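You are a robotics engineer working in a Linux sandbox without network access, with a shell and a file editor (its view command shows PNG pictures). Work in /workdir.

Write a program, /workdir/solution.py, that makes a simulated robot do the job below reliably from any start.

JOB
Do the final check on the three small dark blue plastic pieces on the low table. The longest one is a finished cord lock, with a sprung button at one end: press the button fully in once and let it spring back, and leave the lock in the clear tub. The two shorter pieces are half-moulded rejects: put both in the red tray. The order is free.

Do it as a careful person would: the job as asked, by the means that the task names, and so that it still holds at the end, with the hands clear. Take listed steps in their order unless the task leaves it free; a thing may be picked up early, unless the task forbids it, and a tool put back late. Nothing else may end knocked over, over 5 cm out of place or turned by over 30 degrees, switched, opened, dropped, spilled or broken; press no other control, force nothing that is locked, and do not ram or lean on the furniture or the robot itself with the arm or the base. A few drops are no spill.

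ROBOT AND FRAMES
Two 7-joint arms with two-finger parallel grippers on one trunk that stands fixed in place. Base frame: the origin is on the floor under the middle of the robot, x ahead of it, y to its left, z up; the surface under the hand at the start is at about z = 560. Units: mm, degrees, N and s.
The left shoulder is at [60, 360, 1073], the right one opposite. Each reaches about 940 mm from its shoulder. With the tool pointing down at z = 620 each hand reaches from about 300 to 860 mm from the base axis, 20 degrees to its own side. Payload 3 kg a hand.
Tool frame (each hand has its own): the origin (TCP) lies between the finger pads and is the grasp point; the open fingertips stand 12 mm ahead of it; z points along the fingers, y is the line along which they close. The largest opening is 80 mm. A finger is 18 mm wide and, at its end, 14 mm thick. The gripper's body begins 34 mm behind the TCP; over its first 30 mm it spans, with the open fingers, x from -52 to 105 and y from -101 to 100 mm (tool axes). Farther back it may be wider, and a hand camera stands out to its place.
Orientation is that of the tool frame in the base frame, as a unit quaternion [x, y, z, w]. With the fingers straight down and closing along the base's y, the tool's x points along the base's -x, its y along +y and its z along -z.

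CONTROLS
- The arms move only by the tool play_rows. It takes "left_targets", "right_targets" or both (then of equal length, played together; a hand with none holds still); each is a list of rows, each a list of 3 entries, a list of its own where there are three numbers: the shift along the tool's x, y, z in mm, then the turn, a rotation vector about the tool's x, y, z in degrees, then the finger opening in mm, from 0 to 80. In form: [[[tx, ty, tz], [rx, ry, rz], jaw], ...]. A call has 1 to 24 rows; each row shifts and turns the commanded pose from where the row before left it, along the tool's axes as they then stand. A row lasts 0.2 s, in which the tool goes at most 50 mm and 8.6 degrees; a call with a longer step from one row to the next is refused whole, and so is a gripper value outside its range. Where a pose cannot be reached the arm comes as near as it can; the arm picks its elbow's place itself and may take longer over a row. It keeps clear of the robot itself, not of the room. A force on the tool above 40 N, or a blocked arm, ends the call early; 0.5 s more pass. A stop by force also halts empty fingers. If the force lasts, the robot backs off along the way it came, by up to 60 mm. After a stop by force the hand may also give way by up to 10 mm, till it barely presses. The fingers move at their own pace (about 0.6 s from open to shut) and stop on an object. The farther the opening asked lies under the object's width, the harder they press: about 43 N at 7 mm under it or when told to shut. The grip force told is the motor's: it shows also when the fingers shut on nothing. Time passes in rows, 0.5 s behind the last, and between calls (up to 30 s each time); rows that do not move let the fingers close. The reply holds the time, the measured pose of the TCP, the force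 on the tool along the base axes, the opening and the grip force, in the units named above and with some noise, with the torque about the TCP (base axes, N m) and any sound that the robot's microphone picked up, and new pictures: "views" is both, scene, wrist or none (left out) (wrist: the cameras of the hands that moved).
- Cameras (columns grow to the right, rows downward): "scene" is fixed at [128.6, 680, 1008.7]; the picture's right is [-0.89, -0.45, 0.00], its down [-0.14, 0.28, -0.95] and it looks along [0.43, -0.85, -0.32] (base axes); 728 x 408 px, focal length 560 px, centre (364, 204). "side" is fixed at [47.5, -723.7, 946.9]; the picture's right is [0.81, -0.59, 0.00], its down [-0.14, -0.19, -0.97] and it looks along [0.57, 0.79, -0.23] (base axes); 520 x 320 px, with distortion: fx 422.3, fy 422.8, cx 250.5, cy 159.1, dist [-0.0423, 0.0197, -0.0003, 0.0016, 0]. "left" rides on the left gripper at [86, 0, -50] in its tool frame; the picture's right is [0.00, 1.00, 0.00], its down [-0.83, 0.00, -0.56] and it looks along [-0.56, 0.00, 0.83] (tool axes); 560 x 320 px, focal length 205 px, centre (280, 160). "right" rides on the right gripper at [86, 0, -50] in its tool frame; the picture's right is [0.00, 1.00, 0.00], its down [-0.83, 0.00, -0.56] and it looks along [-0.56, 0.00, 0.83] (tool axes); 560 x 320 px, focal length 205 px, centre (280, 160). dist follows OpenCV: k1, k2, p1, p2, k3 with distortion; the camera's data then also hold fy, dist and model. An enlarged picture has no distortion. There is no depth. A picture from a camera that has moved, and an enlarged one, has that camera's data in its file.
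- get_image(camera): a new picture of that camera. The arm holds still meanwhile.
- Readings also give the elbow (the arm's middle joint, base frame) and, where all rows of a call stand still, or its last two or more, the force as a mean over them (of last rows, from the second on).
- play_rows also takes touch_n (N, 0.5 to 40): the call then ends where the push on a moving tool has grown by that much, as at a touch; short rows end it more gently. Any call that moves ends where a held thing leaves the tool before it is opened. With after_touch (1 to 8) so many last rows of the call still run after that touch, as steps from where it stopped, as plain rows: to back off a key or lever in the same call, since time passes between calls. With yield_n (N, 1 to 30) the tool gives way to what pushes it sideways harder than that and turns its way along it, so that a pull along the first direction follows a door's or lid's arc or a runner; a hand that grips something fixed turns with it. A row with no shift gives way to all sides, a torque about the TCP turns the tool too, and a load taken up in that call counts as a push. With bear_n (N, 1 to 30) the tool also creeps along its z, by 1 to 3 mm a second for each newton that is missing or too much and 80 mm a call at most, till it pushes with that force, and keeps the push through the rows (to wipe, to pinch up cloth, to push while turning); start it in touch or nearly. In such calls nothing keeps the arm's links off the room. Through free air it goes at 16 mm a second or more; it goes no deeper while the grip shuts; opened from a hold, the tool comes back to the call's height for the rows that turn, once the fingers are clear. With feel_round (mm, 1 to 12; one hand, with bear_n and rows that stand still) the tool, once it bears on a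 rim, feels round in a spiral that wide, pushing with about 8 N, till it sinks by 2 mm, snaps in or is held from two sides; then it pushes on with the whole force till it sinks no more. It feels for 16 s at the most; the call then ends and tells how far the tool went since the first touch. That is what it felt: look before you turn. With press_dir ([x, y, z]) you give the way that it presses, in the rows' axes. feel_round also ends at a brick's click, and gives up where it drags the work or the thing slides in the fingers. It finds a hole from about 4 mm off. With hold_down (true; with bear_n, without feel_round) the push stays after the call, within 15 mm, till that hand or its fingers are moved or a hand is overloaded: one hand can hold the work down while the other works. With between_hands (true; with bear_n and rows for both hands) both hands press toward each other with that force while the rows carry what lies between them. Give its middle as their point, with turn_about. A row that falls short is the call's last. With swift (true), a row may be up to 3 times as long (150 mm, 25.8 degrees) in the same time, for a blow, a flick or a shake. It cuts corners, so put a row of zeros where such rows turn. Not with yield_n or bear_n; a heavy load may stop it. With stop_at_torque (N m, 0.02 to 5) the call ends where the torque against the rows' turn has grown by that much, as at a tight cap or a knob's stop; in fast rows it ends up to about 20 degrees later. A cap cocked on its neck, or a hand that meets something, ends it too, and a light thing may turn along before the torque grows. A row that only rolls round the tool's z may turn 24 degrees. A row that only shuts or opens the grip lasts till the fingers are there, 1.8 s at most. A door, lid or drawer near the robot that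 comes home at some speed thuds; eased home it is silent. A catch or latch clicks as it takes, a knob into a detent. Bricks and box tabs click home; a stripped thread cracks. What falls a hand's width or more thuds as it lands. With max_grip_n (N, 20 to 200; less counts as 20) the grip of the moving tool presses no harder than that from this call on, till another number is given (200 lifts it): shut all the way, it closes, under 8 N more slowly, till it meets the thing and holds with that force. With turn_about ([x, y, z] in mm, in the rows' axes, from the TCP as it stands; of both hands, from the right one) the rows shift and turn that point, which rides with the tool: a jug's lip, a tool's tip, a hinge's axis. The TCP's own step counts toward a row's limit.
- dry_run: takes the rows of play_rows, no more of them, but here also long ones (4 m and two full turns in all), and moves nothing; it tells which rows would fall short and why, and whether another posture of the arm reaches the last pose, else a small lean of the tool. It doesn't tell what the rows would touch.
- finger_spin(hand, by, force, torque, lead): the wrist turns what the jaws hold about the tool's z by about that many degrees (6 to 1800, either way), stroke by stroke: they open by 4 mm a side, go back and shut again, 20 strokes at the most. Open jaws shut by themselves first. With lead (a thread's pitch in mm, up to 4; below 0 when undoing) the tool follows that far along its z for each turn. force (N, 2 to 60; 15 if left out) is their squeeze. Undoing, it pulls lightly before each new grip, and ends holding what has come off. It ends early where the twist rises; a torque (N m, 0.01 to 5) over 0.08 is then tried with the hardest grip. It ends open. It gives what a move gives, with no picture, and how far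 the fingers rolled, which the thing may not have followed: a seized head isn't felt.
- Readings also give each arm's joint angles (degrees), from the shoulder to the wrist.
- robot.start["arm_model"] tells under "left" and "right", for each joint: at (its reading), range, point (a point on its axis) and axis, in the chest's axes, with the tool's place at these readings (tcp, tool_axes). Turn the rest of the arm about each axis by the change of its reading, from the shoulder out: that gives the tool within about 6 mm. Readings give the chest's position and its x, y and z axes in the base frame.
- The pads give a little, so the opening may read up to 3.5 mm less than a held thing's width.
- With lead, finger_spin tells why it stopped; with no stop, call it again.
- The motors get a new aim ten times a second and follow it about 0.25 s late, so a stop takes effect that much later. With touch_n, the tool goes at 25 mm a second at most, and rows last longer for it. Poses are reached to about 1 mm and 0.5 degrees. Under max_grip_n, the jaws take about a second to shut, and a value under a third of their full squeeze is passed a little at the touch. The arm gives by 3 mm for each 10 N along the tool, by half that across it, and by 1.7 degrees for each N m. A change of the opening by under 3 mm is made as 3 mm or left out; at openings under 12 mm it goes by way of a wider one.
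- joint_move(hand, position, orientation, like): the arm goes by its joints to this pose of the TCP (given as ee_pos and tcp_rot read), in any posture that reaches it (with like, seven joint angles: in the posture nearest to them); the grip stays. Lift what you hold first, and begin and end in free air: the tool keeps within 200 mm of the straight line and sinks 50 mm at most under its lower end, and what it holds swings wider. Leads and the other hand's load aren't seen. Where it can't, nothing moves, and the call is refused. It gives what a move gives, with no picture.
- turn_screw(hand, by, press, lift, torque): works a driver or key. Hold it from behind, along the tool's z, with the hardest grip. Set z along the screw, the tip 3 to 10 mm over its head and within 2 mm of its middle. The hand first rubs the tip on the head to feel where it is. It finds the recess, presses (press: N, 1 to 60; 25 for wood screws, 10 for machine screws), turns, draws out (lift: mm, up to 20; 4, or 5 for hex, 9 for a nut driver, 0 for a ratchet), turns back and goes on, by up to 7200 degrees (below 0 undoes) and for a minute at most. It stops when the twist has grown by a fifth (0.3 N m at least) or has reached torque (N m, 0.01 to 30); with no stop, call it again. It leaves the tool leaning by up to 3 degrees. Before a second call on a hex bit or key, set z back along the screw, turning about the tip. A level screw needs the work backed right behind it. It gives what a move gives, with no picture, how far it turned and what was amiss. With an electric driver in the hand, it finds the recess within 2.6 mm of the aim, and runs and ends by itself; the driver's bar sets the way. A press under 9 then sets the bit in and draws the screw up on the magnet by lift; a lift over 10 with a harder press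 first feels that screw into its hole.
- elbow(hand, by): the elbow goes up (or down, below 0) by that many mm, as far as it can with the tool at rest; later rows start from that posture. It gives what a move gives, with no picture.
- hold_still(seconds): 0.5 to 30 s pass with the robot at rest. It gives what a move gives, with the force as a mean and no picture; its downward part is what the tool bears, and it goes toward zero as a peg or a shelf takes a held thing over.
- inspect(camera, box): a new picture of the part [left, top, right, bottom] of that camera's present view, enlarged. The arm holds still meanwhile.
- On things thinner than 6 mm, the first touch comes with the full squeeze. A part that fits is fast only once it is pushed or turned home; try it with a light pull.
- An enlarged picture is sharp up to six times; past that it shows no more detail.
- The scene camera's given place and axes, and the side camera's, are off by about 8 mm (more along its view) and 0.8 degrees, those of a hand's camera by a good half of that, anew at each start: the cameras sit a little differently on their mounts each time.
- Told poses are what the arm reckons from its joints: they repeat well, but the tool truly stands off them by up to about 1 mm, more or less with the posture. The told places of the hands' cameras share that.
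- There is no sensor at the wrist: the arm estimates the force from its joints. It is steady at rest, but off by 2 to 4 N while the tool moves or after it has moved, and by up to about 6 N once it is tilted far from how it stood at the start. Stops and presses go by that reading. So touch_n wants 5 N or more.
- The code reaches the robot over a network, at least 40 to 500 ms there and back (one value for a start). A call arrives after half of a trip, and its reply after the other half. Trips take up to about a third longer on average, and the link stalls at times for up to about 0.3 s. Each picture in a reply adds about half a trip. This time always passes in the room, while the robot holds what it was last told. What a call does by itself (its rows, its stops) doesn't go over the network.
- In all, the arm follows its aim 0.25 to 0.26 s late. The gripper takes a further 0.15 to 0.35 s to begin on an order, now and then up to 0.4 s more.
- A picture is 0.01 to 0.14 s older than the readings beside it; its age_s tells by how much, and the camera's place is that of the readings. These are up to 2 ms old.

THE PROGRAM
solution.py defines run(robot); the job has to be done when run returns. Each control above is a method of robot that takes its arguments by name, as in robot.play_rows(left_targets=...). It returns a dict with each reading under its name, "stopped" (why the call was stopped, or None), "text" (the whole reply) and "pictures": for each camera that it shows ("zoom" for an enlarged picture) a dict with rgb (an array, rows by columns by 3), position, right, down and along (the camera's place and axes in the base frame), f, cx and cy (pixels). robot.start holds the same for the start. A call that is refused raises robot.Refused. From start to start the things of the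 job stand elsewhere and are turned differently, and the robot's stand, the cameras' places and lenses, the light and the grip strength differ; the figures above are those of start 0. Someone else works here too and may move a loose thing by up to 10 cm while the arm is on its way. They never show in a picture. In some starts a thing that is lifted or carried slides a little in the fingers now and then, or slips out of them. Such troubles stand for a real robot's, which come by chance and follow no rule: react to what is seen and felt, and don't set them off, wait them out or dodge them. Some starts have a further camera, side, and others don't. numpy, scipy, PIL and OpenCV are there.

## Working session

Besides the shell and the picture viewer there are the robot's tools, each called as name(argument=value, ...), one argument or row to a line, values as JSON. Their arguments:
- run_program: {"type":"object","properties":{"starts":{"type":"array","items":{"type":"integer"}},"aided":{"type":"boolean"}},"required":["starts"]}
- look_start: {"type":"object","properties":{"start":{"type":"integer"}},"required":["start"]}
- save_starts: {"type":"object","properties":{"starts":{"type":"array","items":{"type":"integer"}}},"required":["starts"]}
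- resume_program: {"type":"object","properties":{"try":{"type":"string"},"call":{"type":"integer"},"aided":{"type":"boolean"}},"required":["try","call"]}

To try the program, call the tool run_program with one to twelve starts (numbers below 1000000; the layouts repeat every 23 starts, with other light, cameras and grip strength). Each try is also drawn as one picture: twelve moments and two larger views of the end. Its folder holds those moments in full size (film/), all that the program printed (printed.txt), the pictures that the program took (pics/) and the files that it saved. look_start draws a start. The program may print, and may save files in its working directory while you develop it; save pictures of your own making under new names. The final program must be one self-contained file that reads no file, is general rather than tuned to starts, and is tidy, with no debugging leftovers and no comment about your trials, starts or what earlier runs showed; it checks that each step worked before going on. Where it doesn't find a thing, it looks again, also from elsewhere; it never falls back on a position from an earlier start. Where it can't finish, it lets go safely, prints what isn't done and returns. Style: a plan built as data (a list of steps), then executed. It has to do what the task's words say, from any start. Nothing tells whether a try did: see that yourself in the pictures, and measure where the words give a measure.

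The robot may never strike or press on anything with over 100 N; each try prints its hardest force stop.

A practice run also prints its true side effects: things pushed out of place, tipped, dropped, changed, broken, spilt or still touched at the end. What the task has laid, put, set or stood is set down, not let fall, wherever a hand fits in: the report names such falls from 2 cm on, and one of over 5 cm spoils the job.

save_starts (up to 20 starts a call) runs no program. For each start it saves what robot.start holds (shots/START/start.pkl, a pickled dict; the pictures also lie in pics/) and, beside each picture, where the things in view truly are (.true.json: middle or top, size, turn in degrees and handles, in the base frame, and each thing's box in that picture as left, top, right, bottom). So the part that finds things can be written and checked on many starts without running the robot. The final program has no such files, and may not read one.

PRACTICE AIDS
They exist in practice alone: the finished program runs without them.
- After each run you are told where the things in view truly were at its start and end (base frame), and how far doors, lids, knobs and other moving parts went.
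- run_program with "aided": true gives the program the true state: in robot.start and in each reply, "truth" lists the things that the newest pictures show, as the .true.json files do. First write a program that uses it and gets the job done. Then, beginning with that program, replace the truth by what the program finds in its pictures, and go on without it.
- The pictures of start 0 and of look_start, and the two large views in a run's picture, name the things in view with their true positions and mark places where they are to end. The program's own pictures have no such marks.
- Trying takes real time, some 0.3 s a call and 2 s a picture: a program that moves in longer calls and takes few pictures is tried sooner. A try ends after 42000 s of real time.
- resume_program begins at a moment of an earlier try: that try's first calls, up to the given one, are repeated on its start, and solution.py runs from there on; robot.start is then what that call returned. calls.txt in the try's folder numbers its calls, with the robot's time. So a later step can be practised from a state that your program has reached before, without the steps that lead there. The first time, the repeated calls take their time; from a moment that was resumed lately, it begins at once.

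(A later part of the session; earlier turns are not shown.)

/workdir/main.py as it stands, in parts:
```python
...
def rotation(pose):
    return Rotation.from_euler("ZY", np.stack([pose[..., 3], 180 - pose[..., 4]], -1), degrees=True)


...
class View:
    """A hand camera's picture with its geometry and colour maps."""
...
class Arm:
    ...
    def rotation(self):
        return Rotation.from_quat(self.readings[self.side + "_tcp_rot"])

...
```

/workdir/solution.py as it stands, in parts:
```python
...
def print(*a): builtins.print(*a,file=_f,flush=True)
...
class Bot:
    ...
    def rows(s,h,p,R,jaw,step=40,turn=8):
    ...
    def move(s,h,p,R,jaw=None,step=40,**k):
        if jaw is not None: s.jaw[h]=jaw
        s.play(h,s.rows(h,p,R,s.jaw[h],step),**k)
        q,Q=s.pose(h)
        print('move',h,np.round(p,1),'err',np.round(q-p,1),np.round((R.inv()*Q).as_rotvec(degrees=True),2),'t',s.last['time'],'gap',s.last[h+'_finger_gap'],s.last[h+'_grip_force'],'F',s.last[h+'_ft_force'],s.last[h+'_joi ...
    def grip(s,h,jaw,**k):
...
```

```bash
cd /workdir && sed -n '381,$p' main.py
```

```text
    def clearance(self, points, target=None, headroom=3.0):
        """The least sideways distance from the points to anything that stands as high as they are."""
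        xy, height = points[:, :2], points[:, 2] - self.table - headroom
        room = [100.0]
        if "tub" in self.containers:
            low = height < TUB_HEIGHT
            radius = np.linalg.norm(xy[low] - self.containers["tub"][:2], axis=1)
            wall = np.interp(height[low], [0, TUB_HEIGHT], [TUB_FOOT, TUB_RIM - 4])
            room.extend(np.maximum(wall - radius, radius - TUB_RIM - 2))
        if "tray" in self.containers:
            local = self.in_tray_frame(xy[height < TRAY_HEIGHT])
            room.extend(np.maximum((TRAY_INSIDE - local).min(1), (local - TRAY_RIM).max(1)))
        for piece in self.pieces:
            if piece is not target:
                low = height < piece.floor + piece.width - self.table
                room.extend(np.maximum(np.linalg.norm(xy[low] - piece.xy, axis=1) - piece.length / 2, 2.5))
        if self.clutter is not None:
            room.extend(np.maximum(self.clutter.query(xy[height < CLUTTER_HEIGHT])[0], 2.5))
        return min(room)


# ---------------------------------------------------------------- moving

class Arm:
    """One arm with its gripper and camera."""

    def __init__(self, robot, side):
        self.robot, self.side, self.readings = robot, side, robot.start
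        self.sign = 1.0 if side == "left" else -1.0
        shoulder = robot.start["arm_model"][side]["point"][0]
        self.shoulder = robot.start["chest position"] + np.array(shoulder) @ np.array(robot.start["chest axes"])
        self.jaw = WIDE_OPEN
        self.camera_shift, self.calibrated = np.zeros(3), False
        self.load, self.picked_at = None, None

    @property
    def position(self):
        return np.array(self.readings[self.side + "_ee_pos"], float)

    @property
    def rotation(self):
        return Rotation.from_quat(self.readings[self.side + "_tcp_rot"])

    @property
    def gap(self):
        return float(self.readings[self.side + "_finger_gap"])

    @property
    def pose(self):
        _, closing, pointing = self.rotation.as_matrix().T
        yaw = self.wrap(heading(closing) - 90)
        return np.array([*self.position, yaw, np.degrees(np.arctan2(pointing[:2] @ unit(yaw), -pointing[2]))])

    def wrap(self, yaw):
        """The same yaw, counted within the wrist's range."""
        middle = -75 * self.sign
        return (yaw - middle + 180) % 360 - 180 + middle

    def own_side(self, place):
        return np.array([place[0], place[1] * self.sign, place[2], 0.0, 0.0])

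    def bearing(self, xy):
        return heading(xy[..., :2] - self.shoulder[:2])

    def distance(self, xy):
        return float(np.linalg.norm(xy[:2] - self.shoulder[:2]))

    def reaches(self, poses):
        pointing = rotation(poses).apply([0, 0, 1])
        wrist = poses[:, :3] - WRIST_BACK * pointing - self.shoulder
        axial = (wrist * pointing).sum(1)
        radial = np.linalg.norm(wrist - axial[:, None] * pointing, axis=1) - WRIST_SIDE
        twist = (self.bearing(poses) - poses[:, 3]) * self.sign
        return (np.hypot(axial, radial) < ARM_SPAN) & (twist > -95) & (twist < 190)

    def rows_through(self, poses):
        position, turn, rows = self.position, self.rotation, []
        for pose in poses:
            back = turn.inv()
            rows.append([back.apply(pose[:3] - position).tolist(),
                         (back * rotation(pose)).as_rotvec(degrees=True).tolist(), float(self.jaw)])
            position, turn = pose[:3], rotation(pose)
        return rows

    def can_go(self, poses):
        rows = self.rows_through([pose for a, b in zip([self.pose, *poses], poses) for pose in ((a + b) / 2, b)])
        return "fall short" not in self.robot.dry_run(**{self.side + "_targets": rows})["text"]

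    def play(self, rows, **options):
        for first in range(0, len(rows), 24):
            self.readings = self.robot.play_rows(**{self.side + "_targets": rows[first:first + 24]}, **options)
            if self.load is not None and self.gap < EMPTY_GAP:
                self.load = None
                raise Trouble("the piece slipped out of the fingers")
            if self.readings["stopped"]:
                return False
        return True

    def glide(self, pose, stride, **options):
        """Go straight to the pose, stride mm a row; False if the move was stopped."""
        start = self.pose
        turn = np.hypot(*(pose - start)[3:])
        count = int(max(np.linalg.norm((pose - start)[:3]) / stride, turn / 7.5)) + 1
        return self.play(self.rows_through(np.linspace(start, pose, count + 1)[1:]), **options)

    def move(self, pose, stride=40):
        for _ in range(2):
            if not self.glide(pose, stride):
                self.set_jaw(self.jaw)
            if np.linalg.norm(self.position - pose[:3]) < 5 and np.abs(self.pose - pose)[3:].max() < 3:
                return
        raise Trouble(f"the {self.side} hand did not get to where it was sent")

    def lower(self, pose, beyond=0.0):
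        """Sink gently to the pose and up to beyond mm deeper; True if the hand touched something."""
        if not self.glide(with_height(pose, pose[2] + 6), 5, touch_n=8):
            return True
        return not self.glide(with_height(pose, pose[2] - beyond), 1, touch_n=6)

    def set_jaw(self, jaw):
        self.jaw = jaw
        self.play([[[0, 0, 0], [0, 0, 0], float(jaw)]] * 2)

    def let_go(self):
        self.load = None
        self.set_jaw(min(self.gap + 12, WIDE_OPEN))

    def look(self):
        return View(self.robot.get_image(camera=self.side)["pictures"][self.side], self)

    def enlarge(self, view, pixel, times):
        size = np.array(view.light.shape[::-1])
        part = np.round(size / times)
        corner = np.clip(np.round(pixel - part / 2), 0, size - part)
        box = [int(value) for value in (*corner, *(corner + part))]
        return View(self.robot.inspect(camera=self.side, box=box)["pictures"]["zoom"], self)

    def calibrate(self):
        """Find how the camera sits on its mount from where the open finger pads appear."""
        self.jaw, views, whole = WIDE_OPEN, [], None
        for place in CALIBRATION_PLACES:
            self.move(self.own_side(place))
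            whole = whole or self.look()
            views.append(self.enlarge(whole, whole.mid * [1, 1.5], 2))
            marks = find_pad_marks(views) if len(views) >= 3 else None
            if marks is not None:
                view = views[-1]
                rays = (marks - view.mid) / view.f
                seen = np.append(rays.mean(0), 1) * (self.gap - PAD_BULGE) / (rays[1, 0] - rays[0, 0])
                shift = view.axes @ (self.position + self.rotation.apply(PAD_MARK) - view.pos) - seen
                if np.linalg.norm(shift) < 30:
                    self.camera_shift, self.calibrated = shift, True
                    return
        raise Trouble(f"the {self.side} camera did not show its finger pads")


# ---------------------------------------------------------------- the job

class Job:
    """The actions that the plan's steps name, and what they are made of."""

    def __init__(self, robot):
        self.arms = [Arm(robot, "right"), Arm(robot, "left")]
        self.arm = None
        self.scene = Scene()

    # Getting about.

    def above(self, pose):
        """The pose raised so far that the hand and its camera pass over everything."""
        return with_height(pose, self.scene.table + HOVER + max(pose[4], 0))

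    def rise(self, arm):
        clear = self.above(arm.pose)
        if arm.position[2] < clear[2] - 3:
            arm.move(clear, stride=15)

    def park(self, arm):
        self.rise(arm)
        arm.jaw = WIDE_OPEN
        arm.move(arm.own_side(PARKED))

    def use(self, arm):
        """Work with this arm from now on, with the other one out of its way."""
        if arm is not self.arm:
            self.park(next(other for other in self.arms if other is not arm))
            self.arm = arm
        self.rise(arm)
        if not arm.calibrated:
            arm.calibrate()

    def make_safe(self):
        """Put back what the hand holds and lift the hand clear."""
        arm = self.arm
        if arm is None:
            return
        self.rise(arm)
        if arm.load is not None:
            self.carry_to(arm.picked_at)
            arm.lower(arm.picked_at)
            arm.let_go()
            self.rise(arm)

    # Looking.

    def scan(self, aimed_at=()):
        """Note the containers and pieces that the hand's camera shows from where it is."""
        scene, view = self.scene, self.arm.look()
        seen = scene.note_containers(view, aimed_at)
        looked = []
        for spot in find_spots(view, scene)[:10]:
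            if all(np.linalg.norm(spot - other) > 20 for other in looked):
                looked.append(spot)
                point = at_height(spot, scene.table + 5)
                times = np.clip(np.linalg.norm(point - view.pos) / 40, 3, 6)
                for piece in find_pieces(self.arm.enlarge(view, view.project(point), times), scene):
                    scene.note_piece(piece)
                    looked.append(piece.xy)
        return seen

    def search(self, found, what, least=1):
        """Look over the table from one place after another, with either hand, till found() holds."""
        self.scene.pieces = []
        for arm in sorted(self.arms, key=lambda arm: arm is not self.arm):
            self.use(arm)
            arm.jaw = WIDE_OPEN
            for count, place in enumerate(SURVEY_PLACES, 1):
                arm.move(arm.own_side(place))
                self.scan(aimed_at=HOME.values() if count == least else ())
                if count >= least and found():
                    return
        raise Trouble(f"could not find {what}")

    def locate(self, container):
        if container not in self.scene.containers:
            self.search(lambda: container in self.scene.containers, "the " + container)
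        return self.scene.containers[container]

    def look_into(self, container):
        """Note afresh, from straight above, where the container stands and what lies in it."""
        scene = self.scene
        for height, aside in ((220, 0), (260, 40), (300, -40)):
            middle = self.locate(container)[:2]
            arm = min(self.arms, key=lambda arm: arm.distance(middle) - 60 * (arm is self.arm))
            self.use(arm)
            yaw = arm.bearing(middle)
            xy = arm.shoulder[:2] + [min(arm.distance(middle) + 20, 775), aside] @ plane_axes(yaw)
            arm.move(np.array([*xy, scene.table + height, yaw, 0.0]))
            scene.pieces = [p for p in scene.pieces if scene.container_at(p.xy) != container]
            if container in self.scan([container]) and np.linalg.norm(scene.containers[container][:2] - middle) < 25:
                return
        del scene.containers[container]
        raise Trouble(f"the {container} is not where it was")

    def measure(self, piece):
        """The piece as seen from close above, or None if it is no longer there."""
        scene, view = self.scene, self.arm.look()
        scene.note_containers(view)
        scene.pieces = [other for other in scene.pieces if other is not piece]
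        close = self.arm.enlarge(view, view.project(piece.middle), 3)
        found = min((other for other in find_pieces(close, scene) if other.kind == piece.kind),
                    key=lambda other: np.linalg.norm(other.xy - piece.xy), default=None)
        if found is not None:
            scene.note_piece(found)
            scene.note_clutter(view, found)
        return found

    # Choosing poses.

    def best_option(self, arm, options, body, target=None):
        """Of rows [*pose, jaw, cost], the cheapest that the arm reaches with room to spare, or None."""
        options = options[arm.reaches(options)]
        best, least = None, np.inf
        for option in options[np.argsort(options[:, 6], kind="stable")]:
            if option[6] >= least:
                break
            room = self.scene.clearance(option[:3] + rotation(option).apply(body(option[5])), target)
            cost = option[6] + 0.15 * max(14 - room, 0) ** 2
            if room > 2 and cost < least:
                best, least = np.append(option[:6], cost), cost
        return best

    def choose(self, options, body, target=None):
        """The best (pose, jaw) for the working arm that a dry run bears out."""
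        for _ in range(8):
            best = self.best_option(self.arm, options, body, target)
            if best is None:
                break
            if self.arm.can_go([self.above(best), best[:5]]):
                return best[:5], best[5]
            options = options[np.abs(options[:, 3:5] - best[3:5]).max(1) > 1]
        raise Trouble("found no pose that the hand reaches and has room in")

    def grasp_options(self, arm, piece, end_to_end):
        """Ways to straddle the piece. Only a reject may be taken end to end for carrying."""
        ways = [(90, 0)] if end_to_end else [(0, 0)] + [(90, 8)] * (piece.kind == "reject")
        leans = range(-20, 21, 10) if end_to_end else range(-40, 41, 10)
        options = []
        for (turn, penalty), flip, lean, play in product(ways, (0, 180), leans, (20, 10)):
            yaw = arm.wrap(piece.yaw + turn + flip)
            pose = np.array([0, 0, piece.floor + tip_depth(lean), yaw, lean])
            pose[:2] = piece.xy - rotation(pose).apply([np.clip(lean / 6, -5, 5), 0, FINGERTIP - 4])[:2]
            cost = penalty + 0.4 * abs(lean) + 0.6 * (20 - play) + 0.02 * abs(yaw - arm.bearing(piece.xy))
            options.append([*pose, (piece.length if turn else piece.width) + play, cost])
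        return np.array(options)

    def release_options(self, arm, container, load, gap):
        """Poses in the container, as low as its floor and, under the gripper's body, its rim allow."""
        scene, place = self.scene, self.locate(container)
        half, rim = (np.full(2, TUB_FOOT), TUB_HEIGHT) if container == "tub" else (TRAY_INSIDE, TRAY_HEIGHT)
        steps = np.arange(-56, 57, 7)
        offsets = grid(steps[np.abs(steps) < half[0] - 10], steps[np.abs(steps) < half[1] - 10])
        xy, off_middle = place[:2] + offsets @ plane_axes(place[2]), np.linalg.norm(offsets, axis=1)
        options = []
        for turn, lean, extra in product((0, -20, 20, -45, 45, -90, 90), range(0, 31, 5), (0, 7, 14, 28)):
            turned = np.array([0, 0, 0, arm.bearing(place) + turn, lean])
            depth = max(tip_depth(lean), -rotation(turned).apply(load)[:, 2].min())
            resting = scene.table + FLOOR_THICKNESS + depth
            z = max(resting + 1.5, scene.table + rim + 3.5 - unit(lean) @ [PALM, -PALM_EDGE]) + extra
            cost = 0.2 * lean + (z - resting) + 0.02 * abs(turn) + 0.05 * off_middle
            options.append(np.column_stack([xy, np.tile([z, *turned[3:], gap + 12], (len(xy), 1)), cost]))
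        return np.vstack(options)

    def best_arm(self, piece, end_to_end):
        """The arm that is best placed both to take the piece and to bring it home."""
        load = grid([-piece.length / 2, piece.length / 2], [0], [FINGERTIP + 1])

        def cost(arm):
            grasp = self.best_option(arm, self.grasp_options(arm, piece, end_to_end), hand_points, piece)
            release = self.best_option(arm, self.release_options(arm, HOME[piece.kind], load, piece.width), hand_points)
            return sum(penalty if best is None else best[6] for best, penalty in ((grasp, 1000), (release, 200)))

        return min(self.arms, key=lambda arm: cost(arm) - 2 * (arm is self.arm))

    # Handling.

    def straddle(self, kind, end_to_end=False):
        """Bring the open fingers down around a loose piece of that kind and return the piece."""
        scene = self.scene
        self.locate(HOME[kind])
        if not scene.loose(kind):
            self.search(lambda: scene.loose(kind), "a loose " + kind)
        piece, scene.clutter = scene.loose(kind)[0], None
        self.use(self.best_arm(piece, end_to_end))
        arm, moved = self.arm, np.inf
        for _ in range(5):
            pose, arm.jaw = self.choose(self.grasp_options(arm, piece, end_to_end), hand_points, piece)
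            arm.move(self.above(pose))
            if moved < 8:
                break
            before, piece = piece, self.measure(piece)
            if piece is None:
                raise Trouble(f"the {kind} is not where it was")
            moved = np.linalg.norm(piece.xy - before.xy)
        else:
            raise Trouble(f"the {kind} does not lie still")
        touched = arm.lower(pose, beyond=12)
        error = arm.position[2] - pose[2]
        if not touched or error > 3.5:
            raise Trouble("the fingertips did not come down on the table")
        scene.table += error
        arm.move(with_height(pose, arm.position[2] + 1), stride=5)
        return piece

    def pick_up(self, kind):
        piece, arm = self.straddle(kind), self.arm
        self.scene.pieces.remove(piece)
        arm.set_jaw(0)
        if not EMPTY_GAP < arm.gap < LONGEST_REJECT:
            arm.let_go()
            raise Trouble(f"the fingers did not close on the {kind}")
        rod = rod_points(*piece.xy, piece.yaw, piece.length, piece.width, piece.width, piece.floor)
        arm.load, arm.picked_at = arm.rotation.inv().apply(rod[::3] - arm.position), arm.pose

    def carry_to(self, goal):
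        """Bring the held piece over the goal, as low as is clear, round the tub rather than over it."""
        arm, start = self.arm, self.arm.pose
        body = np.vstack([hand_points(arm.gap), arm.load])
        sideways = np.array([*unit(heading(goal - start) + 90), 0, 0, 0])
        for height, swerve in product((55, 70, 85, 100, 130), (0, 50, -50, 100, -100)):
            stops = [with_height(pose, self.scene.table + height)
                     for pose in (start, (start + goal) / 2 + swerve * sideways, goal)]
            path = np.vstack([np.linspace(a, b, 25) for a, b in zip(stops, stops[1:])])
            if arm.reaches(path).all() and all(
                    self.scene.clearance(pose[:3] + rotation(pose).apply(body), headroom=5) > 15 for pose in path):
                for pose, stride in zip(stops, (15, 25, 25)):
                    arm.move(pose, stride)
                return
        raise Trouble("found no clear way for the piece")

    def set_down(self, container):
        scene, arm = self.scene, self.arm
        moved = np.inf
        for _ in range(5):
            planned_for = scene.containers[container]
            pose, _ = self.choose(self.release_options(arm, container, arm.load, arm.gap),
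                                  lambda jaw: np.vstack([hand_points(jaw), arm.load]))
            self.carry_to(pose)
            if moved < 10:
                if not arm.lower(pose) or arm.position[2] < pose[2] + 5:
                    arm.let_go()
                    self.rise(arm)
                    return
                self.rise(arm)
            self.sight(container)
            moved = np.linalg.norm(scene.containers[container][:2] - planned_for[:2])
        raise Trouble(f"could not get down into the {container}")

    def sight(self, container):
        """See the container anew with a piece in hand, from higher up if need be."""
        arm, pose = self.arm, self.arm.pose
        for height, back in ((None, 0), (HOVER + 20, 20), (220, 60)):
            if height:
                self.rise(arm)
                arm.move(with_height(pose, self.scene.table + height) - [*(back * unit(pose[3])), 0, 0, 0], 25)
            if container in self.scene.note_containers(arm.look(), [container]):
                return
        raise Trouble(f"the {container} is not where it was")

    # The plan's actions.

    def find_all(self):
        scene = self.scene
        self.search(lambda: len(scene.containers) == 2 and scene.loose("lock") and len(scene.loose("reject")) >= 2,
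                    "everything", least=2)

    def press(self):
        """Squeeze the lock end to end; the opening tells whether the button went fully in."""
        lock, arm = self.straddle("lock", end_to_end=True), self.arm
        opening = arm.jaw
        arm.set_jaw(0)
        stroke = lock.length - arm.gap
        arm.set_jaw(opening)
        self.rise(arm)
        if not BUTTON_STROKE - 1.5 < stroke < BUTTON_STROKE + 5:
            raise Trouble("the button was not pressed home")
        after = self.measure(lock)
        if after is not None and after.length < lock.length - BUTTON_STROKE / 2:
            raise Trouble("the button did not spring back")

    def put(self, kind, count):
        """Bring pieces of that kind home till count of them are seen to lie there."""
        scene = self.scene
        if len(scene.at_home(kind)) < count and not scene.loose(kind):
            self.search(lambda: scene.loose(kind) or len(scene.at_home(kind)) >= count, "the " + kind)
        if len(scene.at_home(kind)) < count:
            self.pick_up(kind)
            self.set_down(HOME[kind])
            self.look_into(HOME[kind])
        if len(scene.at_home(kind)) < count:
            raise Trouble(f"the {kind} is not seen in the {HOME[kind]}")

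    def recheck(self, kind, count):
        self.look_into(HOME[kind])
        self.put(kind, count)


def attempt(robot, title, action, *args):
    try:
        action(*args)
        return True
    except (Trouble, robot.Refused) as trouble:
        print(f"{title}: {trouble}")
        return False


def run(robot):
    job, undone = Job(robot), []
    for step in PLAN:
        for _ in range(0 if step.needs in undone else step.attempts):
            if attempt(robot, step.title, getattr(job, step.action), *step.args):
                break
            attempt(robot, "let go safely", job.make_safe)
        else:
            undone.append(step.title)
    if job.arm is not None:
        attempt(robot, "take the hand away", job.park, job.arm)
    print("Not done: " + "; ".join(undone) if undone else "The job is done.")
```

```bash
cd /workdir && cat t_main.py data.py show.py grid.py; ls; ls runs | tail -30
```

```text
# offline test of main.py's vision on the aided logs
from data import *
import main as M, collections, time, sys
from main import *
np.set_printoptions(linewidth=200,suppress=True,precision=2)
class FakeArm:
    def __init__(s,r,h,shift): st=r['state']; s.position=np.array(st[h+'_ee_pos']); s.rotation=Rotation.from_quat(st[h+'_tcp_rot']); s.gap=st[h+'_finger_gap']; s.camera_shift=shift
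def views(pat,tags):
    for name,L in logs(pat):
        for h in('left','right'):
            R=[r for t,c,b,r in L if t=='calz' and c==h]
            V=[View(pic(r),FakeArm(r,h,np.zeros(3))) for r in R]; mk=find_pad_marks(V)
            if mk is None: print('NO MARKS',name,h); continue
            a=FakeArm(R[-1],h,0); v=V[-1]; rays=(mk-v.mid)/v.f
            s=v.axes@(a.position+a.rotation.apply(PAD_MARK)-v.pos)-np.append(rays.mean(0),1)*(a.gap-PAD_BULGE)/(rays[1,0]-rays[0,0])
            for t,c,b,r in L:
                if c==h and t.split()[0] in tags: yield name,h,t,View(pic(r),FakeArm(r,h,s)),{t['name']:t for t in r['truth']}
def centre(t):
    c=np.array(t['centre'][:2],float)
    return c+4*unit(t['yaw']-90) if 'lock' in t['name'] else c
if __name__=='__main__':
  S=collections.defaultdict(list); last={}
  for name,h,t,v,T in views('runs/005*',('survey1','survey2','over','after','after2','hover','end','hoverz','survey1z')):
    last.setdefault(name,{}).update(T); A=last[name]; sc=Scene()
    if 'z' in t.split()[0][-1]:
        for p in find_pieces(v,sc):
            n=min((n for n in T if 'half' in n or 'finished' in n),key=lambda n:np.linalg.norm(centre(T[n])-p.xy))
            S[t.split()[0]+n[-6:]].append([*(p.xy-centre(T[n])),(p.yaw-T[n]['yaw'])%180-90,p.length,p.width])
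        continue
    for n,f in(('empty clear tub',find_tub),('red parts tray',find_tray)):
        q=f(v,560.)
        S[n[-4:]+' '+t[:10]].append([np.nan]*2 if q is None else [np.linalg.norm(q[:2]-A[n]['centre'][:2]),abs((q[2]-A[n]['yaw']+90)%180-90)*('tray' in n)])
        if q is not None: sc.containers[n.split()[-1]]=q
    if t.startswith(('survey','after2','end')):
        sp=find_spots(v,sc); P=[centre(T[n]) for n in T if 'half' in n or 'finished' in n]
        S['spots '+t[:10]].append([len(sp),len(P),sum(any(np.linalg.norm(s-p)<15 for s in sp) for p in P)])
  for k,a in sorted(S.items()):
    a=np.array(a,float); g=a[~np.isnan(a[:,0])]
    print(k,len(g),'/',len(a),*((g.mean(0),g.min(0),g.max(0)) if len(g) else ()))
import pickle,glob,numpy as np
def logs(pat='runs/00[45]_start*'):
    for d in sorted(glob.glob(pat),key=lambda d:(d.split('_start')[0],int(d.split('start')[1]))):
        try: yield d.split('/')[1],pickle.load(open(d+'/log.pkl','rb'))
        except FileNotFoundError: pass
def pic(r): return list(r['pictures'].values())[0]
import sys,pickle,re
from PIL import Image, ImageDraw
out=sys.argv[1]; nc=int(sys.argv[2]); pat=sys.argv[3]; ims=[]
for d in sys.argv[4:]:
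    for tag,cam,box,r in pickle.load(open(d+'/log.pkl','rb')):
        if re.fullmatch(pat,tag):
            i=Image.fromarray(list(r['pictures'].values())[0]['rgb']); ImageDraw.Draw(i).text((3,3),d.split('/')[-1]+' '+tag,fill=(255,0,255)); ims.append(i)
W=560;H=320
im=Image.new('RGB',(W*nc,H*((len(ims)+nc-1)//nc)))
for k,i in enumerate(ims): im.paste(i,(k%nc*W,k//nc*H))
im.save(out); print(len(ims))
import sys
from PIL import Image, ImageDraw
out=sys.argv[1]; nc=int(sys.argv[2]); fs=sys.argv[3:]
ims=[Image.open(f).convert('RGB') for f in fs]
W=max(i.width for i in ims);H=max(i.height for i in ims)
im=Image.new('RGB',(W*nc,H*((len(ims)+nc-1)//nc)))
for k,i in enumerate(ims):
    ImageDraw.Draw(i).text((3,3),fs[k].split('/')[-1],fill=(255,0,255))
    im.paste(i,(k%nc*W,k//nc*H))
im.save(out)
aided1.py
cal.pkl
data.py
grid.py
lib0.py
lst.py
main.py
mont.py
pics
runs
shots
show.py
solution.py
start0
t_cal.py
t_cal2.py
t_fit.py
t_main.py
t_tray.py
t_tub.py
v
vdata.py
vis.py
003_start0
004_start0
004_start1
004_start2
004_start3
004_start5
004_start6
005_start10
005_start11
005_start12
005_start13
005_start14
005_start15
005_start16
005_start17
005_start4
005_start7
005_start8
005_start9
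006_start4
```

```bash
cd /workdir && cat > dev_tail.py <<'EOF'


# ======== dev wrapper
import pickle as _pk, time as _time, functools as _ft, traceback as _tb
np.set_printoptions(linewidth=220, suppress=True, precision=1)
_LOG, _TXT, _ST = [], [], {"t": 0.0, "n": 0, "depth": 0, "pic": 0}
def _say(*a):
    _TXT.append("%6.1f #%3d " % (_ST["t"], _ST["n"]) + "  " * _ST["depth"] + " ".join(str(x) for x in a))
def _fmt(x):
    if isinstance(x, Arm): return x.side
    if isinstance(x, Piece): return "P(%s yaw %.0f L %.1f w %.1f fl %.1f)" % (x.xy, x.yaw, x.length, x.width, x.floor)
    if isinstance(x, View): return "V"
    if isinstance(x, Scene): return "S"
    if isinstance(x, np.ndarray): return str(x) if x.size < 9 else "arr%s" % (x.shape,)
    if isinstance(x, (list, tuple)): return "[" + ", ".join(_fmt(y) for y in x) + "]"
    if isinstance(x, float): return "%.1f" % x
    if callable(x): return "fn"
    return str(x)
def _trace(owner, name, pre=True):
    f = getattr(owner, name) if owner else globals()[name]
    @_ft.wraps(f)
    def g(*a, **k):
        head = name + "(" + ", ".join(_fmt(x) for x in a[1 if owner and owner is not Arm else 0:]) + ")"
        if pre: _say(head); _ST["depth"] += 1
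        try:
            r = f(*a, **k)
        except Exception as e:
            _say("!!", name, repr(e)); raise
        finally:
            if pre: _ST["depth"] -= 1
        if not pre: _say(head, "->", _fmt(r))
        elif r is not None: _say("->", _fmt(r))
        return r
    if owner: setattr(owner, name, g)
    else: globals()[name] = g
for _n in "make_safe search look_into measure straddle pick_up carry_to set_down sight find_all press put recheck park".split():
    if hasattr(Job, _n): _trace(Job, _n)
for _n in "choose best_arm".split(): _trace(Job, _n, False)
for _n in "move lower".split(): _trace(Arm, _n, False)
_trace(Arm, "calibrate")
for _n in "find_tub find_tray find_pieces find_spots".split(): _trace(None, _n, False)
_vinit = View.__init__
def _vi(self, picture, arm):
    _vinit(self, picture, arm)
    _LOG.append(dict(t=_ST["t"], n=_ST["n"], pic=picture, side=arm.side, position=arm.position, quat=arm.rotation.as_quat(), gap=arm.gap,
                     shift=arm.camera_shift.copy(), truth=_ST.get("truth"), calibrated=arm.calibrated, holding=arm.load is not None, kind=_ST.get("last")))
    _say("view", len(_LOG) - 1, arm.side, "f=%.0f" % self.f)
View.__init__ = _vi
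class _Proxy:
    def __init__(s, r): s._r = r; s.start = r.start; s.Refused = r.Refused
    def __getattr__(s, n):
        f = getattr(s._r, n)
        def g(**k):
            r = f(**k); _ST["n"] += 1; _ST["last"] = n
            if r.get("time") is not None: _ST["t"] = r["time"]
            _ST["truth"] = r.get("truth")
            if n == "play_rows":
                h = "left" if "left_targets" in k else "right"; rows = k[h + "_targets"]
                if r["stopped"]: _say("STOP", r["stopped"], np.array(r[h + "_ee_pos"]), np.array(r[h + "_ft_force"]))
                if not np.any([x[:2] for x in rows]): _say("jaw", rows[0][2], "-> gap", r[h + "_finger_gap"], "F", r[h + "_grip_force"])
                if r.get("sound") or "sound" in r["text"]: _say("SOUND", [l for l in r["text"].split("\n") if "sound" in l])
            if n == "dry_run" and "fall short" in r["text"]: _say("DRY", r["text"][:200].replace("\n", " "))
            return r
        return g
_run = run
def run(robot):
    t0 = _time.process_time()
    try:
        _run(_Proxy(robot))
    except Exception:
        _say(_tb.format_exc()); print(_tb.format_exc()[-600:])
    print("t=%.0f calls=%d pics=%d cpu=%.0f" % (_ST["t"], _ST["n"], len(_LOG), _time.process_time() - t0))
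    open("dev.txt", "w").write("\n".join(_TXT) + "\n")
    _pk.dump(_LOG, open("views.pkl", "wb"))
EOF
cat main.py dev_tail.py > solution.py && python3 -c "import solution"; df -h /workdir | tail -1; nproc
```

```text
/dev/vda        252G  2.1G   80G   3% /
2
```

run_program(
  starts=[18,19,20],
  aided=true,
)

```text
start 18: the program ran to its end; ended at 132 s after 153 calls; force stops 0; side effects: none; picture: runs/007_start18/film.png
truly, at the start (base frame, mm): finished cord lock middle [490.0, -17.0, 565.0], turned 91.0 degrees; empty clear tub middle [690.0, 59.0, 591.0], turned -97.0 degrees; half-moulded barrel middle [469.0, 63.0, 565.0], turned 91.0 degrees; red parts tray middle [719.0, -196.0, 577.0], turned -177.0 degrees; parcel scale middle [635.0, 365.0, 575.0], turned 91.0 degrees; parcel scale tare button middle [776.0, 454.0, 591.0], slid to -0.0 (shut 0.0, open 2.0); wing nut middle [590.0, -16.0, 570.0], turned 91.0 degrees
truly, at the end (base frame, mm): finished cord lock middle [669.0, 46.0, 569.0], turned 124.0 degrees; empty clear tub middle [690.0, 59.0, 591.0], turned -97.0 degrees; half-moulded barrel middle [716.0, -193.0, 569.0], turned 106.0 degrees; red parts tray middle [719.0, -196.0, 577.0], turned -177.0 degrees; parcel scale middle [635.0, 365.0, 575.0], turned 91.0 degrees
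truly, parts that move: parcel scale tare button slides from 0 (shut) to 2 (open) mm: -0 at the start, -0 to -0 on the way, -0 at the end; cord lock button slides from 0 (shut) to 5 (open) mm: -0 at the start, -0 to 5 on the way, -0 at the end
The job is done.
t=132 calls=153 pics=71 cpu=4

start 19: the program ran to its end; ended at 155 s after 167 calls; force stops 0; side effects: none; picture: runs/007_start19/film.png
truly, at the start (base frame, mm): finished cord lock middle [446.0, 90.0, 565.0], turned 95.0 degrees; cord lock button middle [457.0, 91.0, 565.0], slid to -0.0 (shut 0.0, open 5.0); empty clear tub middle [653.0, 172.0, 591.0], turned -90.0 degrees; half-moulded barrel middle [419.0, 168.0, 565.0], turned 95.0 degrees; red parts tray middle [396.0, -131.0, 577.0], turned -29.0 degrees; half-moulded plunger middle [433.0, 9.0, 563.0], turned 95.0 degrees; parcel scale middle [560.0, 482.0, 575.0], turned 95.0 degrees; wing nut middle [546.0, 99.0, 570.0], turned 95.0 degrees
truly, at the end (base frame, mm): finished cord lock middle [651.0, 170.0, 569.0], turned 73.0 degrees; cord lock button middle [662.0, 167.0, 569.0], slid to -0.0 (shut 0.0, open 5.0); empty clear tub middle [653.0, 172.0, 591.0], turned -90.0 degrees; half-moulded barrel middle [396.0, -133.0, 569.0], turned 126.0 degrees; red parts tray middle [396.0, -131.0, 577.0], turned -29.0 degrees; half-moulded plunger middle [369.0, -115.0, 568.0], turned 79.0 degrees; parcel scale middle [560.0, 482.0, 575.0], turned 95.0 degrees; cord lock barrel middle [507.0, -847.0, 725.0], turned 8.0 degrees; cord lock barrel middle [473.0, -858.0, 725.0], turned 130.0 degrees
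truly, parts that move: cord lock button slides from 0 (shut) to 5 (open) mm: -0 at the start, -0 to 5 on the way, -0 at the end; parcel scale tare button slides from 0 (shut) to 2 (open) mm: -0 at the start, -0 to -0 on the way, -0 at the end
The job is done.
t=155 calls=167 pics=79 cpu=5

start 20: the program ran to its end; ended at 161 s after 144 calls; force stops 0; side effects: none; picture: runs/007_start20/film.png
truly, at the start (base frame, mm): finished cord lock middle [498.0, -34.0, 565.0], turned 92.0 degrees; empty clear tub middle [602.0, 105.0, 591.0], turned 175.0 degrees; half-moulded barrel middle [476.0, 45.0, 565.0], turned 92.0 degrees; red parts tray middle [803.0, -208.0, 577.0], turned -22.0 degrees; half-moulded plunger middle [480.0, -115.0, 563.0], turned 92.0 degrees; parcel scale middle [637.0, 350.0, 575.0], turned 92.0 degrees; wing nut middle [598.0, -32.0, 570.0], turned 92.0 degrees
truly, at the end (base frame, mm): finished cord lock middle [597.0, 100.0, 569.0], turned 131.0 degrees; cord lock button middle [606.0, 107.0, 569.0], slid to -0.0 (shut 0.0, open 5.0); empty clear tub middle [602.0, 105.0, 591.0], turned 175.0 degrees; half-moulded barrel middle [814.0, -215.0, 569.0], turned 146.0 degrees; red parts tray middle [803.0, -208.0, 577.0], turned -22.0 degrees; parcel scale middle [637.0, 350.0, 575.0], turned 92.0 degrees
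truly, parts that move: cord lock button slides from 0 (shut) to 5 (open) mm: -0 at the start, -0 to 5 on the way, -0 at the end; parcel scale tare button slides from 0 (shut) to 2 (open) mm: -0 at the start, -0 to -0 on the way, -0 at the end
The job is done.
t=161 calls=144 pics=56 cpu=6
```

```bash
cd /workdir && cut -c1-230 runs/007_start18/dev.txt | head -230
```

```text
   0.0 #  0 find_all()
   0.0 #  0   search(fn, everything)
   0.0 #  0     park(left)
   3.1 #  1       move(left, [400. 480. 900.   0.   0.]) -> None
   3.1 #  1     calibrate(right)
   4.7 #  2       move(right, [ 620. -100.  840.    0.    0.]) -> None
   4.7 #  3       view 0 right f=205
   4.7 #  4       view 1 right f=410
   6.9 #  5       move(right, [400. -60. 860.   0.   0.]) -> None
   6.9 #  6       view 2 right f=410
   8.7 #  7       move(right, [430. -60. 680.   0.   0.]) -> None
   8.7 #  8       view 3 right f=410
  10.4 #  9     move(right, [400. -60. 860.   0.   0.]) -> None
  10.4 # 10     view 4 right f=205
  10.4 # 10     find_tub(V, 560.0) -> [690.5  58.5   0. ]
  10.4 # 10     find_tray(V, 560.0) -> [ 719.2 -196.6    1.7]
  10.4 # 10     find_spots(V, S) -> [[469.4  63.9], [492.4 -15.7], [471.3 -96.2], [592.6 -13.5], [ 529.5 -407.8]]
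  10.4 # 11     view 5 right f=1234
  10.4 # 11     find_pieces(V, S) -> [P([469.7  63.6] yaw -179 L 13.5 w 9.8 fl 560.0)]
  10.4 # 12     view 6 right f=1234
  10.4 # 12     find_pieces(V, S) -> [P([470.8 -96.9] yaw 181 L 10.9 w 7.5 fl 560.0), P([494.7 -16.4] yaw -179 L 31.0 w 9.7 fl 560.0)]
  10.4 # 13     view 7 right f=1234
  10.4 # 13     find_pieces(V, S) -> []
  10.4 # 14     view 8 right f=1234
  10.4 # 14     find_pieces(V, S) -> []
  13.1 # 15     move(right, [ 620. -100.  840.    0.    0.]) -> None
  13.1 # 16     view 9 right f=205
  13.1 # 16     find_tub(V, 560.0) -> [690.5  58.5   0. ]
  13.1 # 16     find_tray(V, 560.0) -> [ 718.  -194.     1.5]
  13.1 # 16     find_spots(V, S) -> [[590.4 -14. ], [826.2 262. ], [705.8 252.8], [717.9 252. ], [555.3 251.8], [535.5 246.7], [612.4 249.6], [562.9 248.1], [582.2 252.2], [739.7 251.5], [589.2 251.8], [762.6 250.5], [779.3 251.8]
  13.1 # 17     view 10 right f=1234
  13.1 # 17     find_pieces(V, S) -> []
  13.1 # 18     view 11 right f=1234
  13.1 # 18     find_pieces(V, S) -> []
  13.1 # 19     view 12 right f=1234
  13.1 # 19     find_pieces(V, S) -> []
  13.1 # 20     view 13 right f=1234
  13.1 # 20     find_pieces(V, S) -> []
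  13.1 # 21     view 14 right f=1234
  13.1 # 21     find_pieces(V, S) -> []
  13.1 # 22     view 15 right f=1234
  13.1 # 22     find_pieces(V, S) -> []
  13.1 # 23     view 16 right f=1234
  13.1 # 23     find_pieces(V, S) -> []
  13.1 # 24     view 17 right f=1234
  13.1 # 24     find_pieces(V, S) -> []
  13.1 # 24 put(reject, 1)
  13.1 # 24   pick_up(reject)
  13.1 # 24     straddle(reject)
  13.1 # 24       best_arm(P([469.7  63.6] yaw -179 L 13.5 w 9.8 fl 560.0), False) -> right
  13.1 # 25       choose(arr(72, 7), fn, P([469.7  63.6] yaw -179 L 13.5 w 9.8 fl 560.0)) -> [[469.7  63.6 572.    0.6   0. ], 29.8]
  16.9 # 26       move(right, [469.7  63.6 650.    0.6   0. ]) -> None
  16.9 # 26       measure(P([469.7  63.6] yaw -179 L 13.5 w 9.8 fl 560.0))
  16.9 # 27         view 18 right f=205
  16.9 # 27         find_tub(V, 560.0) -> None
  16.9 # 27         find_tray(V, 560.0) -> [ 720.8 -198.4    0.9]
  16.9 # 28         view 19 right f=613
  16.9 # 28         find_pieces(V, S) -> [P([469.1  62.8] yaw 180 L 13.8 w 9.5 fl 560.0)]
  16.9 # 28       -> P([469.1  62.8] yaw 180 L 13.8 w 9.5 fl 560.0)
  16.9 # 29       choose(arr(72, 7), fn, P([469.1  62.8] yaw 180 L 13.8 w 9.5 fl 560.0)) -> [[469.1  62.8 572.    0.2   0. ], 29.5]
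  18.2 # 30       move(right, [469.1  62.8 650.    0.2   0. ]) -> None
  24.5 # 32       STOP stopped in row 11 (right hand): the force on the tool changed by as much as was asked; the commanded pose now lies on the row's line, as far along as the tool got [469.2  62.4 572.3] [-0.2 -0.1 -0.4]
  24.5 # 32       lower(right, [469.1  62.8 572.    0.2   0. ]) -> True
  25.3 # 33       move(right, [469.1  62.8 573.3   0.2   0. ]) -> None
  25.3 # 33     -> P([469.1  62.8] yaw 180 L 13.8 w 9.5 fl 560.0)
  26.7 # 34     jaw 0.0 -> gap 9.0 F 33.8
  26.7 # 34   set_down(tray)
  26.7 # 35     choose(arr(36652, 7), fn) -> [[ 718.  -194.   579.2   14.2    0. ], 21.0]
  26.7 # 35     carry_to([ 718.  -194.   579.2   14.2    0. ])
  28.0 # 36       move(right, [469.3  62.5 615.3   0.2   0.5], 15) -> None
  30.2 # 37       move(right, [593.6 -65.8 615.3   7.2   0.2], 25) -> None
  32.4 # 38       move(right, [ 718.  -194.   615.3   14.2    0. ], 25) -> None
  32.4 # 38     sight(tray)
  32.4 # 39       view 20 right f=205
  32.4 # 39       find_tub(V, 560.3) -> None
  32.4 # 39       find_tray(V, 560.3) -> [ 717.7 -195.7    2.6]
  32.4 # 40     choose(arr(36652, 7), fn) -> [[ 717.7 -195.7  579.2   14.     0. ], 21.0]
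  32.4 # 40     carry_to([ 717.7 -195.7  579.2   14.     0. ])
  33.7 # 41       move(right, [ 717.5 -194.9  615.3   14.4   -0.1], 15) -> None
  34.5 # 42       move(right, [ 717.6 -195.3  615.3   14.2   -0.1], 25) -> None
  35.3 # 43       move(right, [ 717.7 -195.7  615.3   14.     0. ], 25) -> None
  39.1 # 45     lower(right, [ 717.7 -195.7  579.2   14.     0. ]) -> False
  40.3 # 46     jaw 21.0 -> gap 21.1 F 0.1
  41.9 # 47     move(right, [ 717.4 -195.3  650.3   13.9   -0.3]) -> None
  41.9 # 47   look_into(tray)
  43.4 # 48     move(right, [ 737.1 -190.9  780.3   14.     0. ]) -> None
  43.4 # 49     view 21 right f=205
  43.4 # 49     find_tub(V, 560.3) -> [690.5  60.    0. ]
  43.4 # 49     find_tray(V, 560.3) -> [ 717.1 -195.2    2.7]
  43.4 # 49     find_spots(V, S) -> [[ 716.5 -192. ], [808.6 288.9], [829.2 331.2], [828.8 343.8], [591.1  -9.1], [830.9 383.9], [ 735.6 -400.5]]
  43.4 # 50     view 22 right f=1234
  43.4 # 50     find_pieces(V, S) -> [P([ 716.1 -192.5] yaw -164 L 13.6 w 9.5 fl 564.3)]
  43.4 # 51     view 23 right f=1234
  43.4 # 51     find_pieces(V, S) -> []
  43.4 # 52     view 24 right f=1234
  43.4 # 52     find_pieces(V, S) -> []
  43.4 # 53     view 25 right f=1234
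  43.4 # 53     find_pieces(V, S) -> []
  43.4 # 54     view 26 right f=1234
  43.4 # 54     find_pieces(V, S) -> []
  43.4 # 55     view 27 right f=1234
  43.4 # 55     find_pieces(V, S) -> []
  43.4 # 55 put(reject, 2)
  43.4 # 55   pick_up(reject)
  43.4 # 55     straddle(reject)
  43.4 # 55       best_arm(P([470.8 -96.9] yaw 181 L 10.9 w 7.5 fl 560.0), False) -> right
  43.4 # 56       choose(arr(72, 7), fn, P([470.8 -96.9] yaw 181 L 10.9 w 7.5 fl 560.0)) -> [[470.8 -96.9 572.    0.8   0. ], 27.5]
  47.1 # 57       move(right, [470.8 -96.9 650.3   0.8   0. ]) -> None
  47.1 # 57       measure(P([470.8 -96.9] yaw 181 L 10.9 w 7.5 fl 560.0))
  47.1 # 58         view 28 right f=205
  47.1 # 58         find_tub(V, 560.3) -> None
  47.1 # 58         find_tray(V, 560.3) -> None
  47.1 # 59         view 29 right f=613
  47.1 # 59         find_pieces(V, S) -> [P([470.4 -96.7] yaw 359 L 10.7 w 7.6 fl 560.3)]
  47.1 # 59       -> P([470.4 -96.7] yaw 359 L 10.7 w 7.6 fl 560.3)
  47.1 # 60       choose(arr(72, 7), fn, P([470.4 -96.7] yaw 359 L 10.7 w 7.6 fl 560.3)) -> [[470.4 -96.7 572.3  -0.8   0. ], 27.6]
  48.4 # 61       move(right, [470.4 -96.7 650.3  -0.8   0. ]) -> None
  54.1 # 63       STOP stopped in row 8 (right hand): the force on the tool changed by as much as was asked; the commanded pose now lies on the row's line, as far along as the tool got [471.1 -96.  572.4] [ 0.3 -0.3  0.1]
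  54.1 # 63       lower(right, [470.4 -96.7 572.3  -0.8   0. ]) -> True
  54.9 # 64       move(right, [470.4 -96.7 573.4  -0.8   0. ]) -> None
  54.9 # 64     -> P([470.4 -96.7] yaw 359 L 10.7 w 7.6 fl 560.3)
  56.5 # 65     jaw 0.0 -> gap 6.5 F 34.0
  56.5 # 65   set_down(tray)
  56.5 # 66     choose(arr(36652, 7), fn) -> [[ 682.1 -196.8  579.2   14.1    0. ], 18.5]
  56.5 # 66     carry_to([ 682.1 -196.8  579.2   14.1    0. ])
  57.9 # 67       move(right, [470.1 -97.5 615.4  -0.9  -0.1], 15) -> None
  59.7 # 68       move(right, [ 576.1 -147.2  615.4    6.6   -0.1], 25) -> None
  61.4 # 69       move(right, [ 682.1 -196.8  615.4   14.1    0. ], 25) -> None
  61.4 # 69     sight(tray)
  61.4 # 70       view 30 right f=205
  61.4 # 70       find_tub(V, 560.4) -> None
  61.4 # 70       find_tray(V, 560.4) -> [ 718.  -195.7    3.1]
  61.4 # 71     choose(arr(36652, 7), fn) -> [[ 683.  -197.6  579.2   14.     0. ], 18.5]
  61.4 # 71     carry_to([ 683.  -197.6  579.2   14.     0. ])
  62.7 # 72       move(right, [ 681.7 -196.5  615.4   14.     0. ], 15) -> None
  63.5 # 73       move(right, [ 682.4 -197.   615.4   14.     0. ], 25) -> None
  64.2 # 74       move(right, [ 683.  -197.6  615.4   14.     0. ], 25) -> None
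  68.0 # 76     lower(right, [ 683.  -197.6  579.2   14.     0. ]) -> False
  69.4 # 77     jaw 18.5 -> gap 18.6 F 0.1
  71.0 # 78     move(right, [ 683.4 -197.5  650.4   14.    -0. ]) -> None
  71.0 # 78   look_into(tray)
  72.4 # 79     move(right, [ 737.4 -190.8  780.4   14.     0. ]) -> None
  72.4 # 80     view 31 right f=205
  72.4 # 80     find_tub(V, 560.4) -> [689.   58.5   0. ]
  72.4 # 80     find_tray(V, 560.4) -> [ 716.2 -195.8    2.5]
  72.4 # 80     find_spots(V, S) -> [[ 715.4 -192.7], [ 683.5 -196.9], [827. 324.], [828.9 378. ], [591.2 -11.9], [ 737.6 -400.7], [729.8 253. ]]
  72.4 # 81     view 32 right f=1234
  72.4 # 81     find_pieces(V, S) -> [P([ 715.9 -192.9] yaw -164 L 13.6 w 9.5 fl 564.4)]
  72.4 # 82     view 33 right f=1234
  72.4 # 82     find_pieces(V, S) -> [P([ 683.2 -197.2] yaw -167 L 11.2 w 7.6 fl 564.4)]
  72.4 # 83     view 34 right f=1234
  72.4 # 83     find_pieces(V, S) -> []
  72.4 # 84     view 35 right f=1234
  72.4 # 84     find_pieces(V, S) -> []
  72.4 # 85     view 36 right f=1234
  72.4 # 85     find_pieces(V, S) -> []
  72.4 # 86     view 37 right f=1234
  72.4 # 86     find_pieces(V, S) -> []
  72.4 # 87     view 38 right f=1234
  72.4 # 87     find_pieces(V, S) -> []
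  72.4 # 87 press()
  72.4 # 87   straddle(lock)
  72.4 # 87     best_arm(P([494.7 -16.4] yaw -179 L 31.0 w 9.7 fl 560.0), True) -> right
  72.4 # 88     choose(arr(20, 7), fn, P([494.7 -16.4] yaw -179 L 31.0 w 9.7 fl 560.0)) -> [[494.7 -16.4 572.   90.7   0. ], 51.0]
  77.0 # 89     move(right, [494.7 -16.4 650.4  90.7   0. ]) -> None
  77.0 # 89     measure(P([494.7 -16.4] yaw -179 L 31.0 w 9.7 fl 560.0))
  77.0 # 90       view 39 right f=205
  77.0 # 90       find_tub(V, 560.4) -> None
  77.0 # 90       find_tray(V, 560.4) -> None
  77.0 # 91       view 40 right f=613
  77.0 # 91       find_pieces(V, S) -> [P([493.  -17.3] yaw -179 L 31.4 w 9.4 fl 560.4)]
  77.0 # 91     -> P([493.  -17.3] yaw -179 L 31.4 w 9.4 fl 560.4)
  77.0 # 92     choose(arr(20, 7), fn, P([493.  -17.3] yaw -179 L 31.4 w 9.4 fl 560.4)) -> [[493.  -17.3 572.4  91.5   0. ], 51.4]
  78.2 # 93     move(right, [493.  -17.3 650.4  91.5   0. ]) -> None
  84.1 # 95     STOP stopped in row 8 (right hand): the force on the tool changed by as much as was asked; the commanded pose now lies on the row's line, as far along as the tool got [493.3 -17.5 572.5] [ 1.2 -0.1  0.2]
  84.1 # 95     lower(right, [493.  -17.3 572.4  91.5   0. ]) -> True
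  84.8 # 96     move(right, [493.  -17.3 573.5  91.5   0. ]) -> None
  84.8 # 96   -> P([493.  -17.3] yaw -179 L 31.4 w 9.4 fl 560.4)
  86.7 # 97   jaw 0.0 -> gap 25.7 F 34.1
  88.3 # 98   jaw 51.38743348212597 -> gap 51.8 F 0.1
  90.1 # 99   move(right, [492.5 -17.7 650.6  91.6   0.1]) -> None
  90.1 # 99   measure(P([493.  -17.3] yaw -179 L 31.4 w 9.4 fl 560.4))
  90.1 #100     view 41 right f=205
  90.1 #100     find_tub(V, 560.5) -> None
  90.1 #100     find_tray(V, 560.5) -> None
  90.1 #101     view 42 right f=613
  90.1 #101     find_pieces(V, S) -> [P([491.5 -17.4] yaw -179 L 31.2 w 9.5 fl 560.5)]
  90.1 #101   -> P([491.5 -17.4] yaw -179 L 31.2 w 9.5 fl 560.5)
  90.1 #101 put(lock, 1)
  90.1 #101   pick_up(lock)
  90.1 #101     straddle(lock)
  90.1 #101       best_arm(P([491.5 -17.4] yaw -179 L 31.2 w 9.5 fl 560.5), False) -> right
  90.1 #102       choose(arr(36, 7), fn, P([491.5 -17.4] yaw -179 L 31.2 w 9.5 fl 560.5)) -> [[491.5 -17.4 572.5   1.5   0. ], 29.5]
  94.1 #103       move(right, [491.5 -17.4 650.5   1.5   0. ]) -> None
  94.1 #103       measure(P([491.5 -17.4] yaw -179 L 31.2 w 9.5 fl 560.5))
  94.1 #104         view 43 right f=205
  94.1 #104         find_tub(V, 560.5) -> None
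  94.1 #104         find_tray(V, 560.5) -> None
  94.1 #105         view 44 right f=613
  94.1 #105         find_pieces(V, S) -> [P([492.1 -16.5] yaw -179 L 31.3 w 9.7 fl 560.5)]
  94.1 #105       -> P([492.1 -16.5] yaw -179 L 31.3 w 9.7 fl 560.5)
  94.1 #106       choose(arr(36, 7), fn, P([492.1 -16.5] yaw -179 L 31.3 w 9.7 fl 560.5)) -> [[492.1 -16.5 572.5   0.6   0. ], 29.7]
  95.3 #107       move(right, [492.1 -16.5 650.5   0.6   0. ]) -> None
 101.8 #109       STOP stopped in row 11 (right hand): the force on the tool changed by as much as was asked; the commanded pose now lies on the row's line, as far along as the tool got [491.8 -17.  572.3] [ 0.4 -0.8  0. ]
 101.8 #109       lower(right, [492.1 -16.5 572.5   0.6   0. ]) -> True
 102.6 #110       move(right, [492.1 -16.5 573.3   0.6   0. ]) -> None
 102.6 #110     -> P([492.1 -16.5] yaw -179 L 31.3 w 9.7 fl 560.5)
 104.0 #111     jaw 0.0 -> gap 8.7 F 33.8
 104.0 #111   set_down(tub)
 104.0 #112     choose(arr(23716, 7), fn) -> [[676.5  44.5 591.8  33.6   0. ], 20.7]
 104.0 #112     carry_to([676.5  44.5 591.8  33.6   0. ])
 105.7 #113       move(right, [492.1 -16.7 645.3   0.7  -0.1], 15) -> None
 107.1 #114       move(right, [584.3  13.9 645.3  17.1  -0.1], 25) -> None
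 108.6 #115       move(right, [676.5  44.5 645.3  33.6   0. ], 25) -> None
 108.6 #115     sight(tub)
 108.6 #116       view 45 right f=205
 108.6 #116       find_tub(V, 560.3) -> [689.   58.5   0. ]
 108.6 #116       find_tray(V, 560.3) -> None
 108.6 #117     choose(arr(23716, 7), fn) -> [[675.   51.5 591.8  33.6   0. ], 20.7]
 108.6 #117     carry_to([675.   51.5 591.8  33.6   0. ])
 110.0 #118       move(right, [676.   45.4 615.3  34.1   0.1], 15) -> None
 110.7 #119       move(right, [675.5  48.5 615.3  33.9   0.1], 25) -> None
 111.5 #120       move(right, [675.   51.5 615.3  33.6   0. ], 25) -> None
 114.9 #122     lower(right, [675.   51.5 591.8  33.6   0. ]) -> False
 116.3 #123     jaw 20.7 -> gap 20.8 F 0.1
 117.7 #124     move(right, [674.7  51.1 650.3  33.8  -0.2]) -> None
 117.7 #124   look_into(tub)
 119.1 #125     move(right, [705.3  69.3 780.3  33.6   0. ]) -> None
 119.1 #126     view 46 right f=205
 119.1 #126     find_tub(V, 560.3) -> [689.  60.   0.]
```

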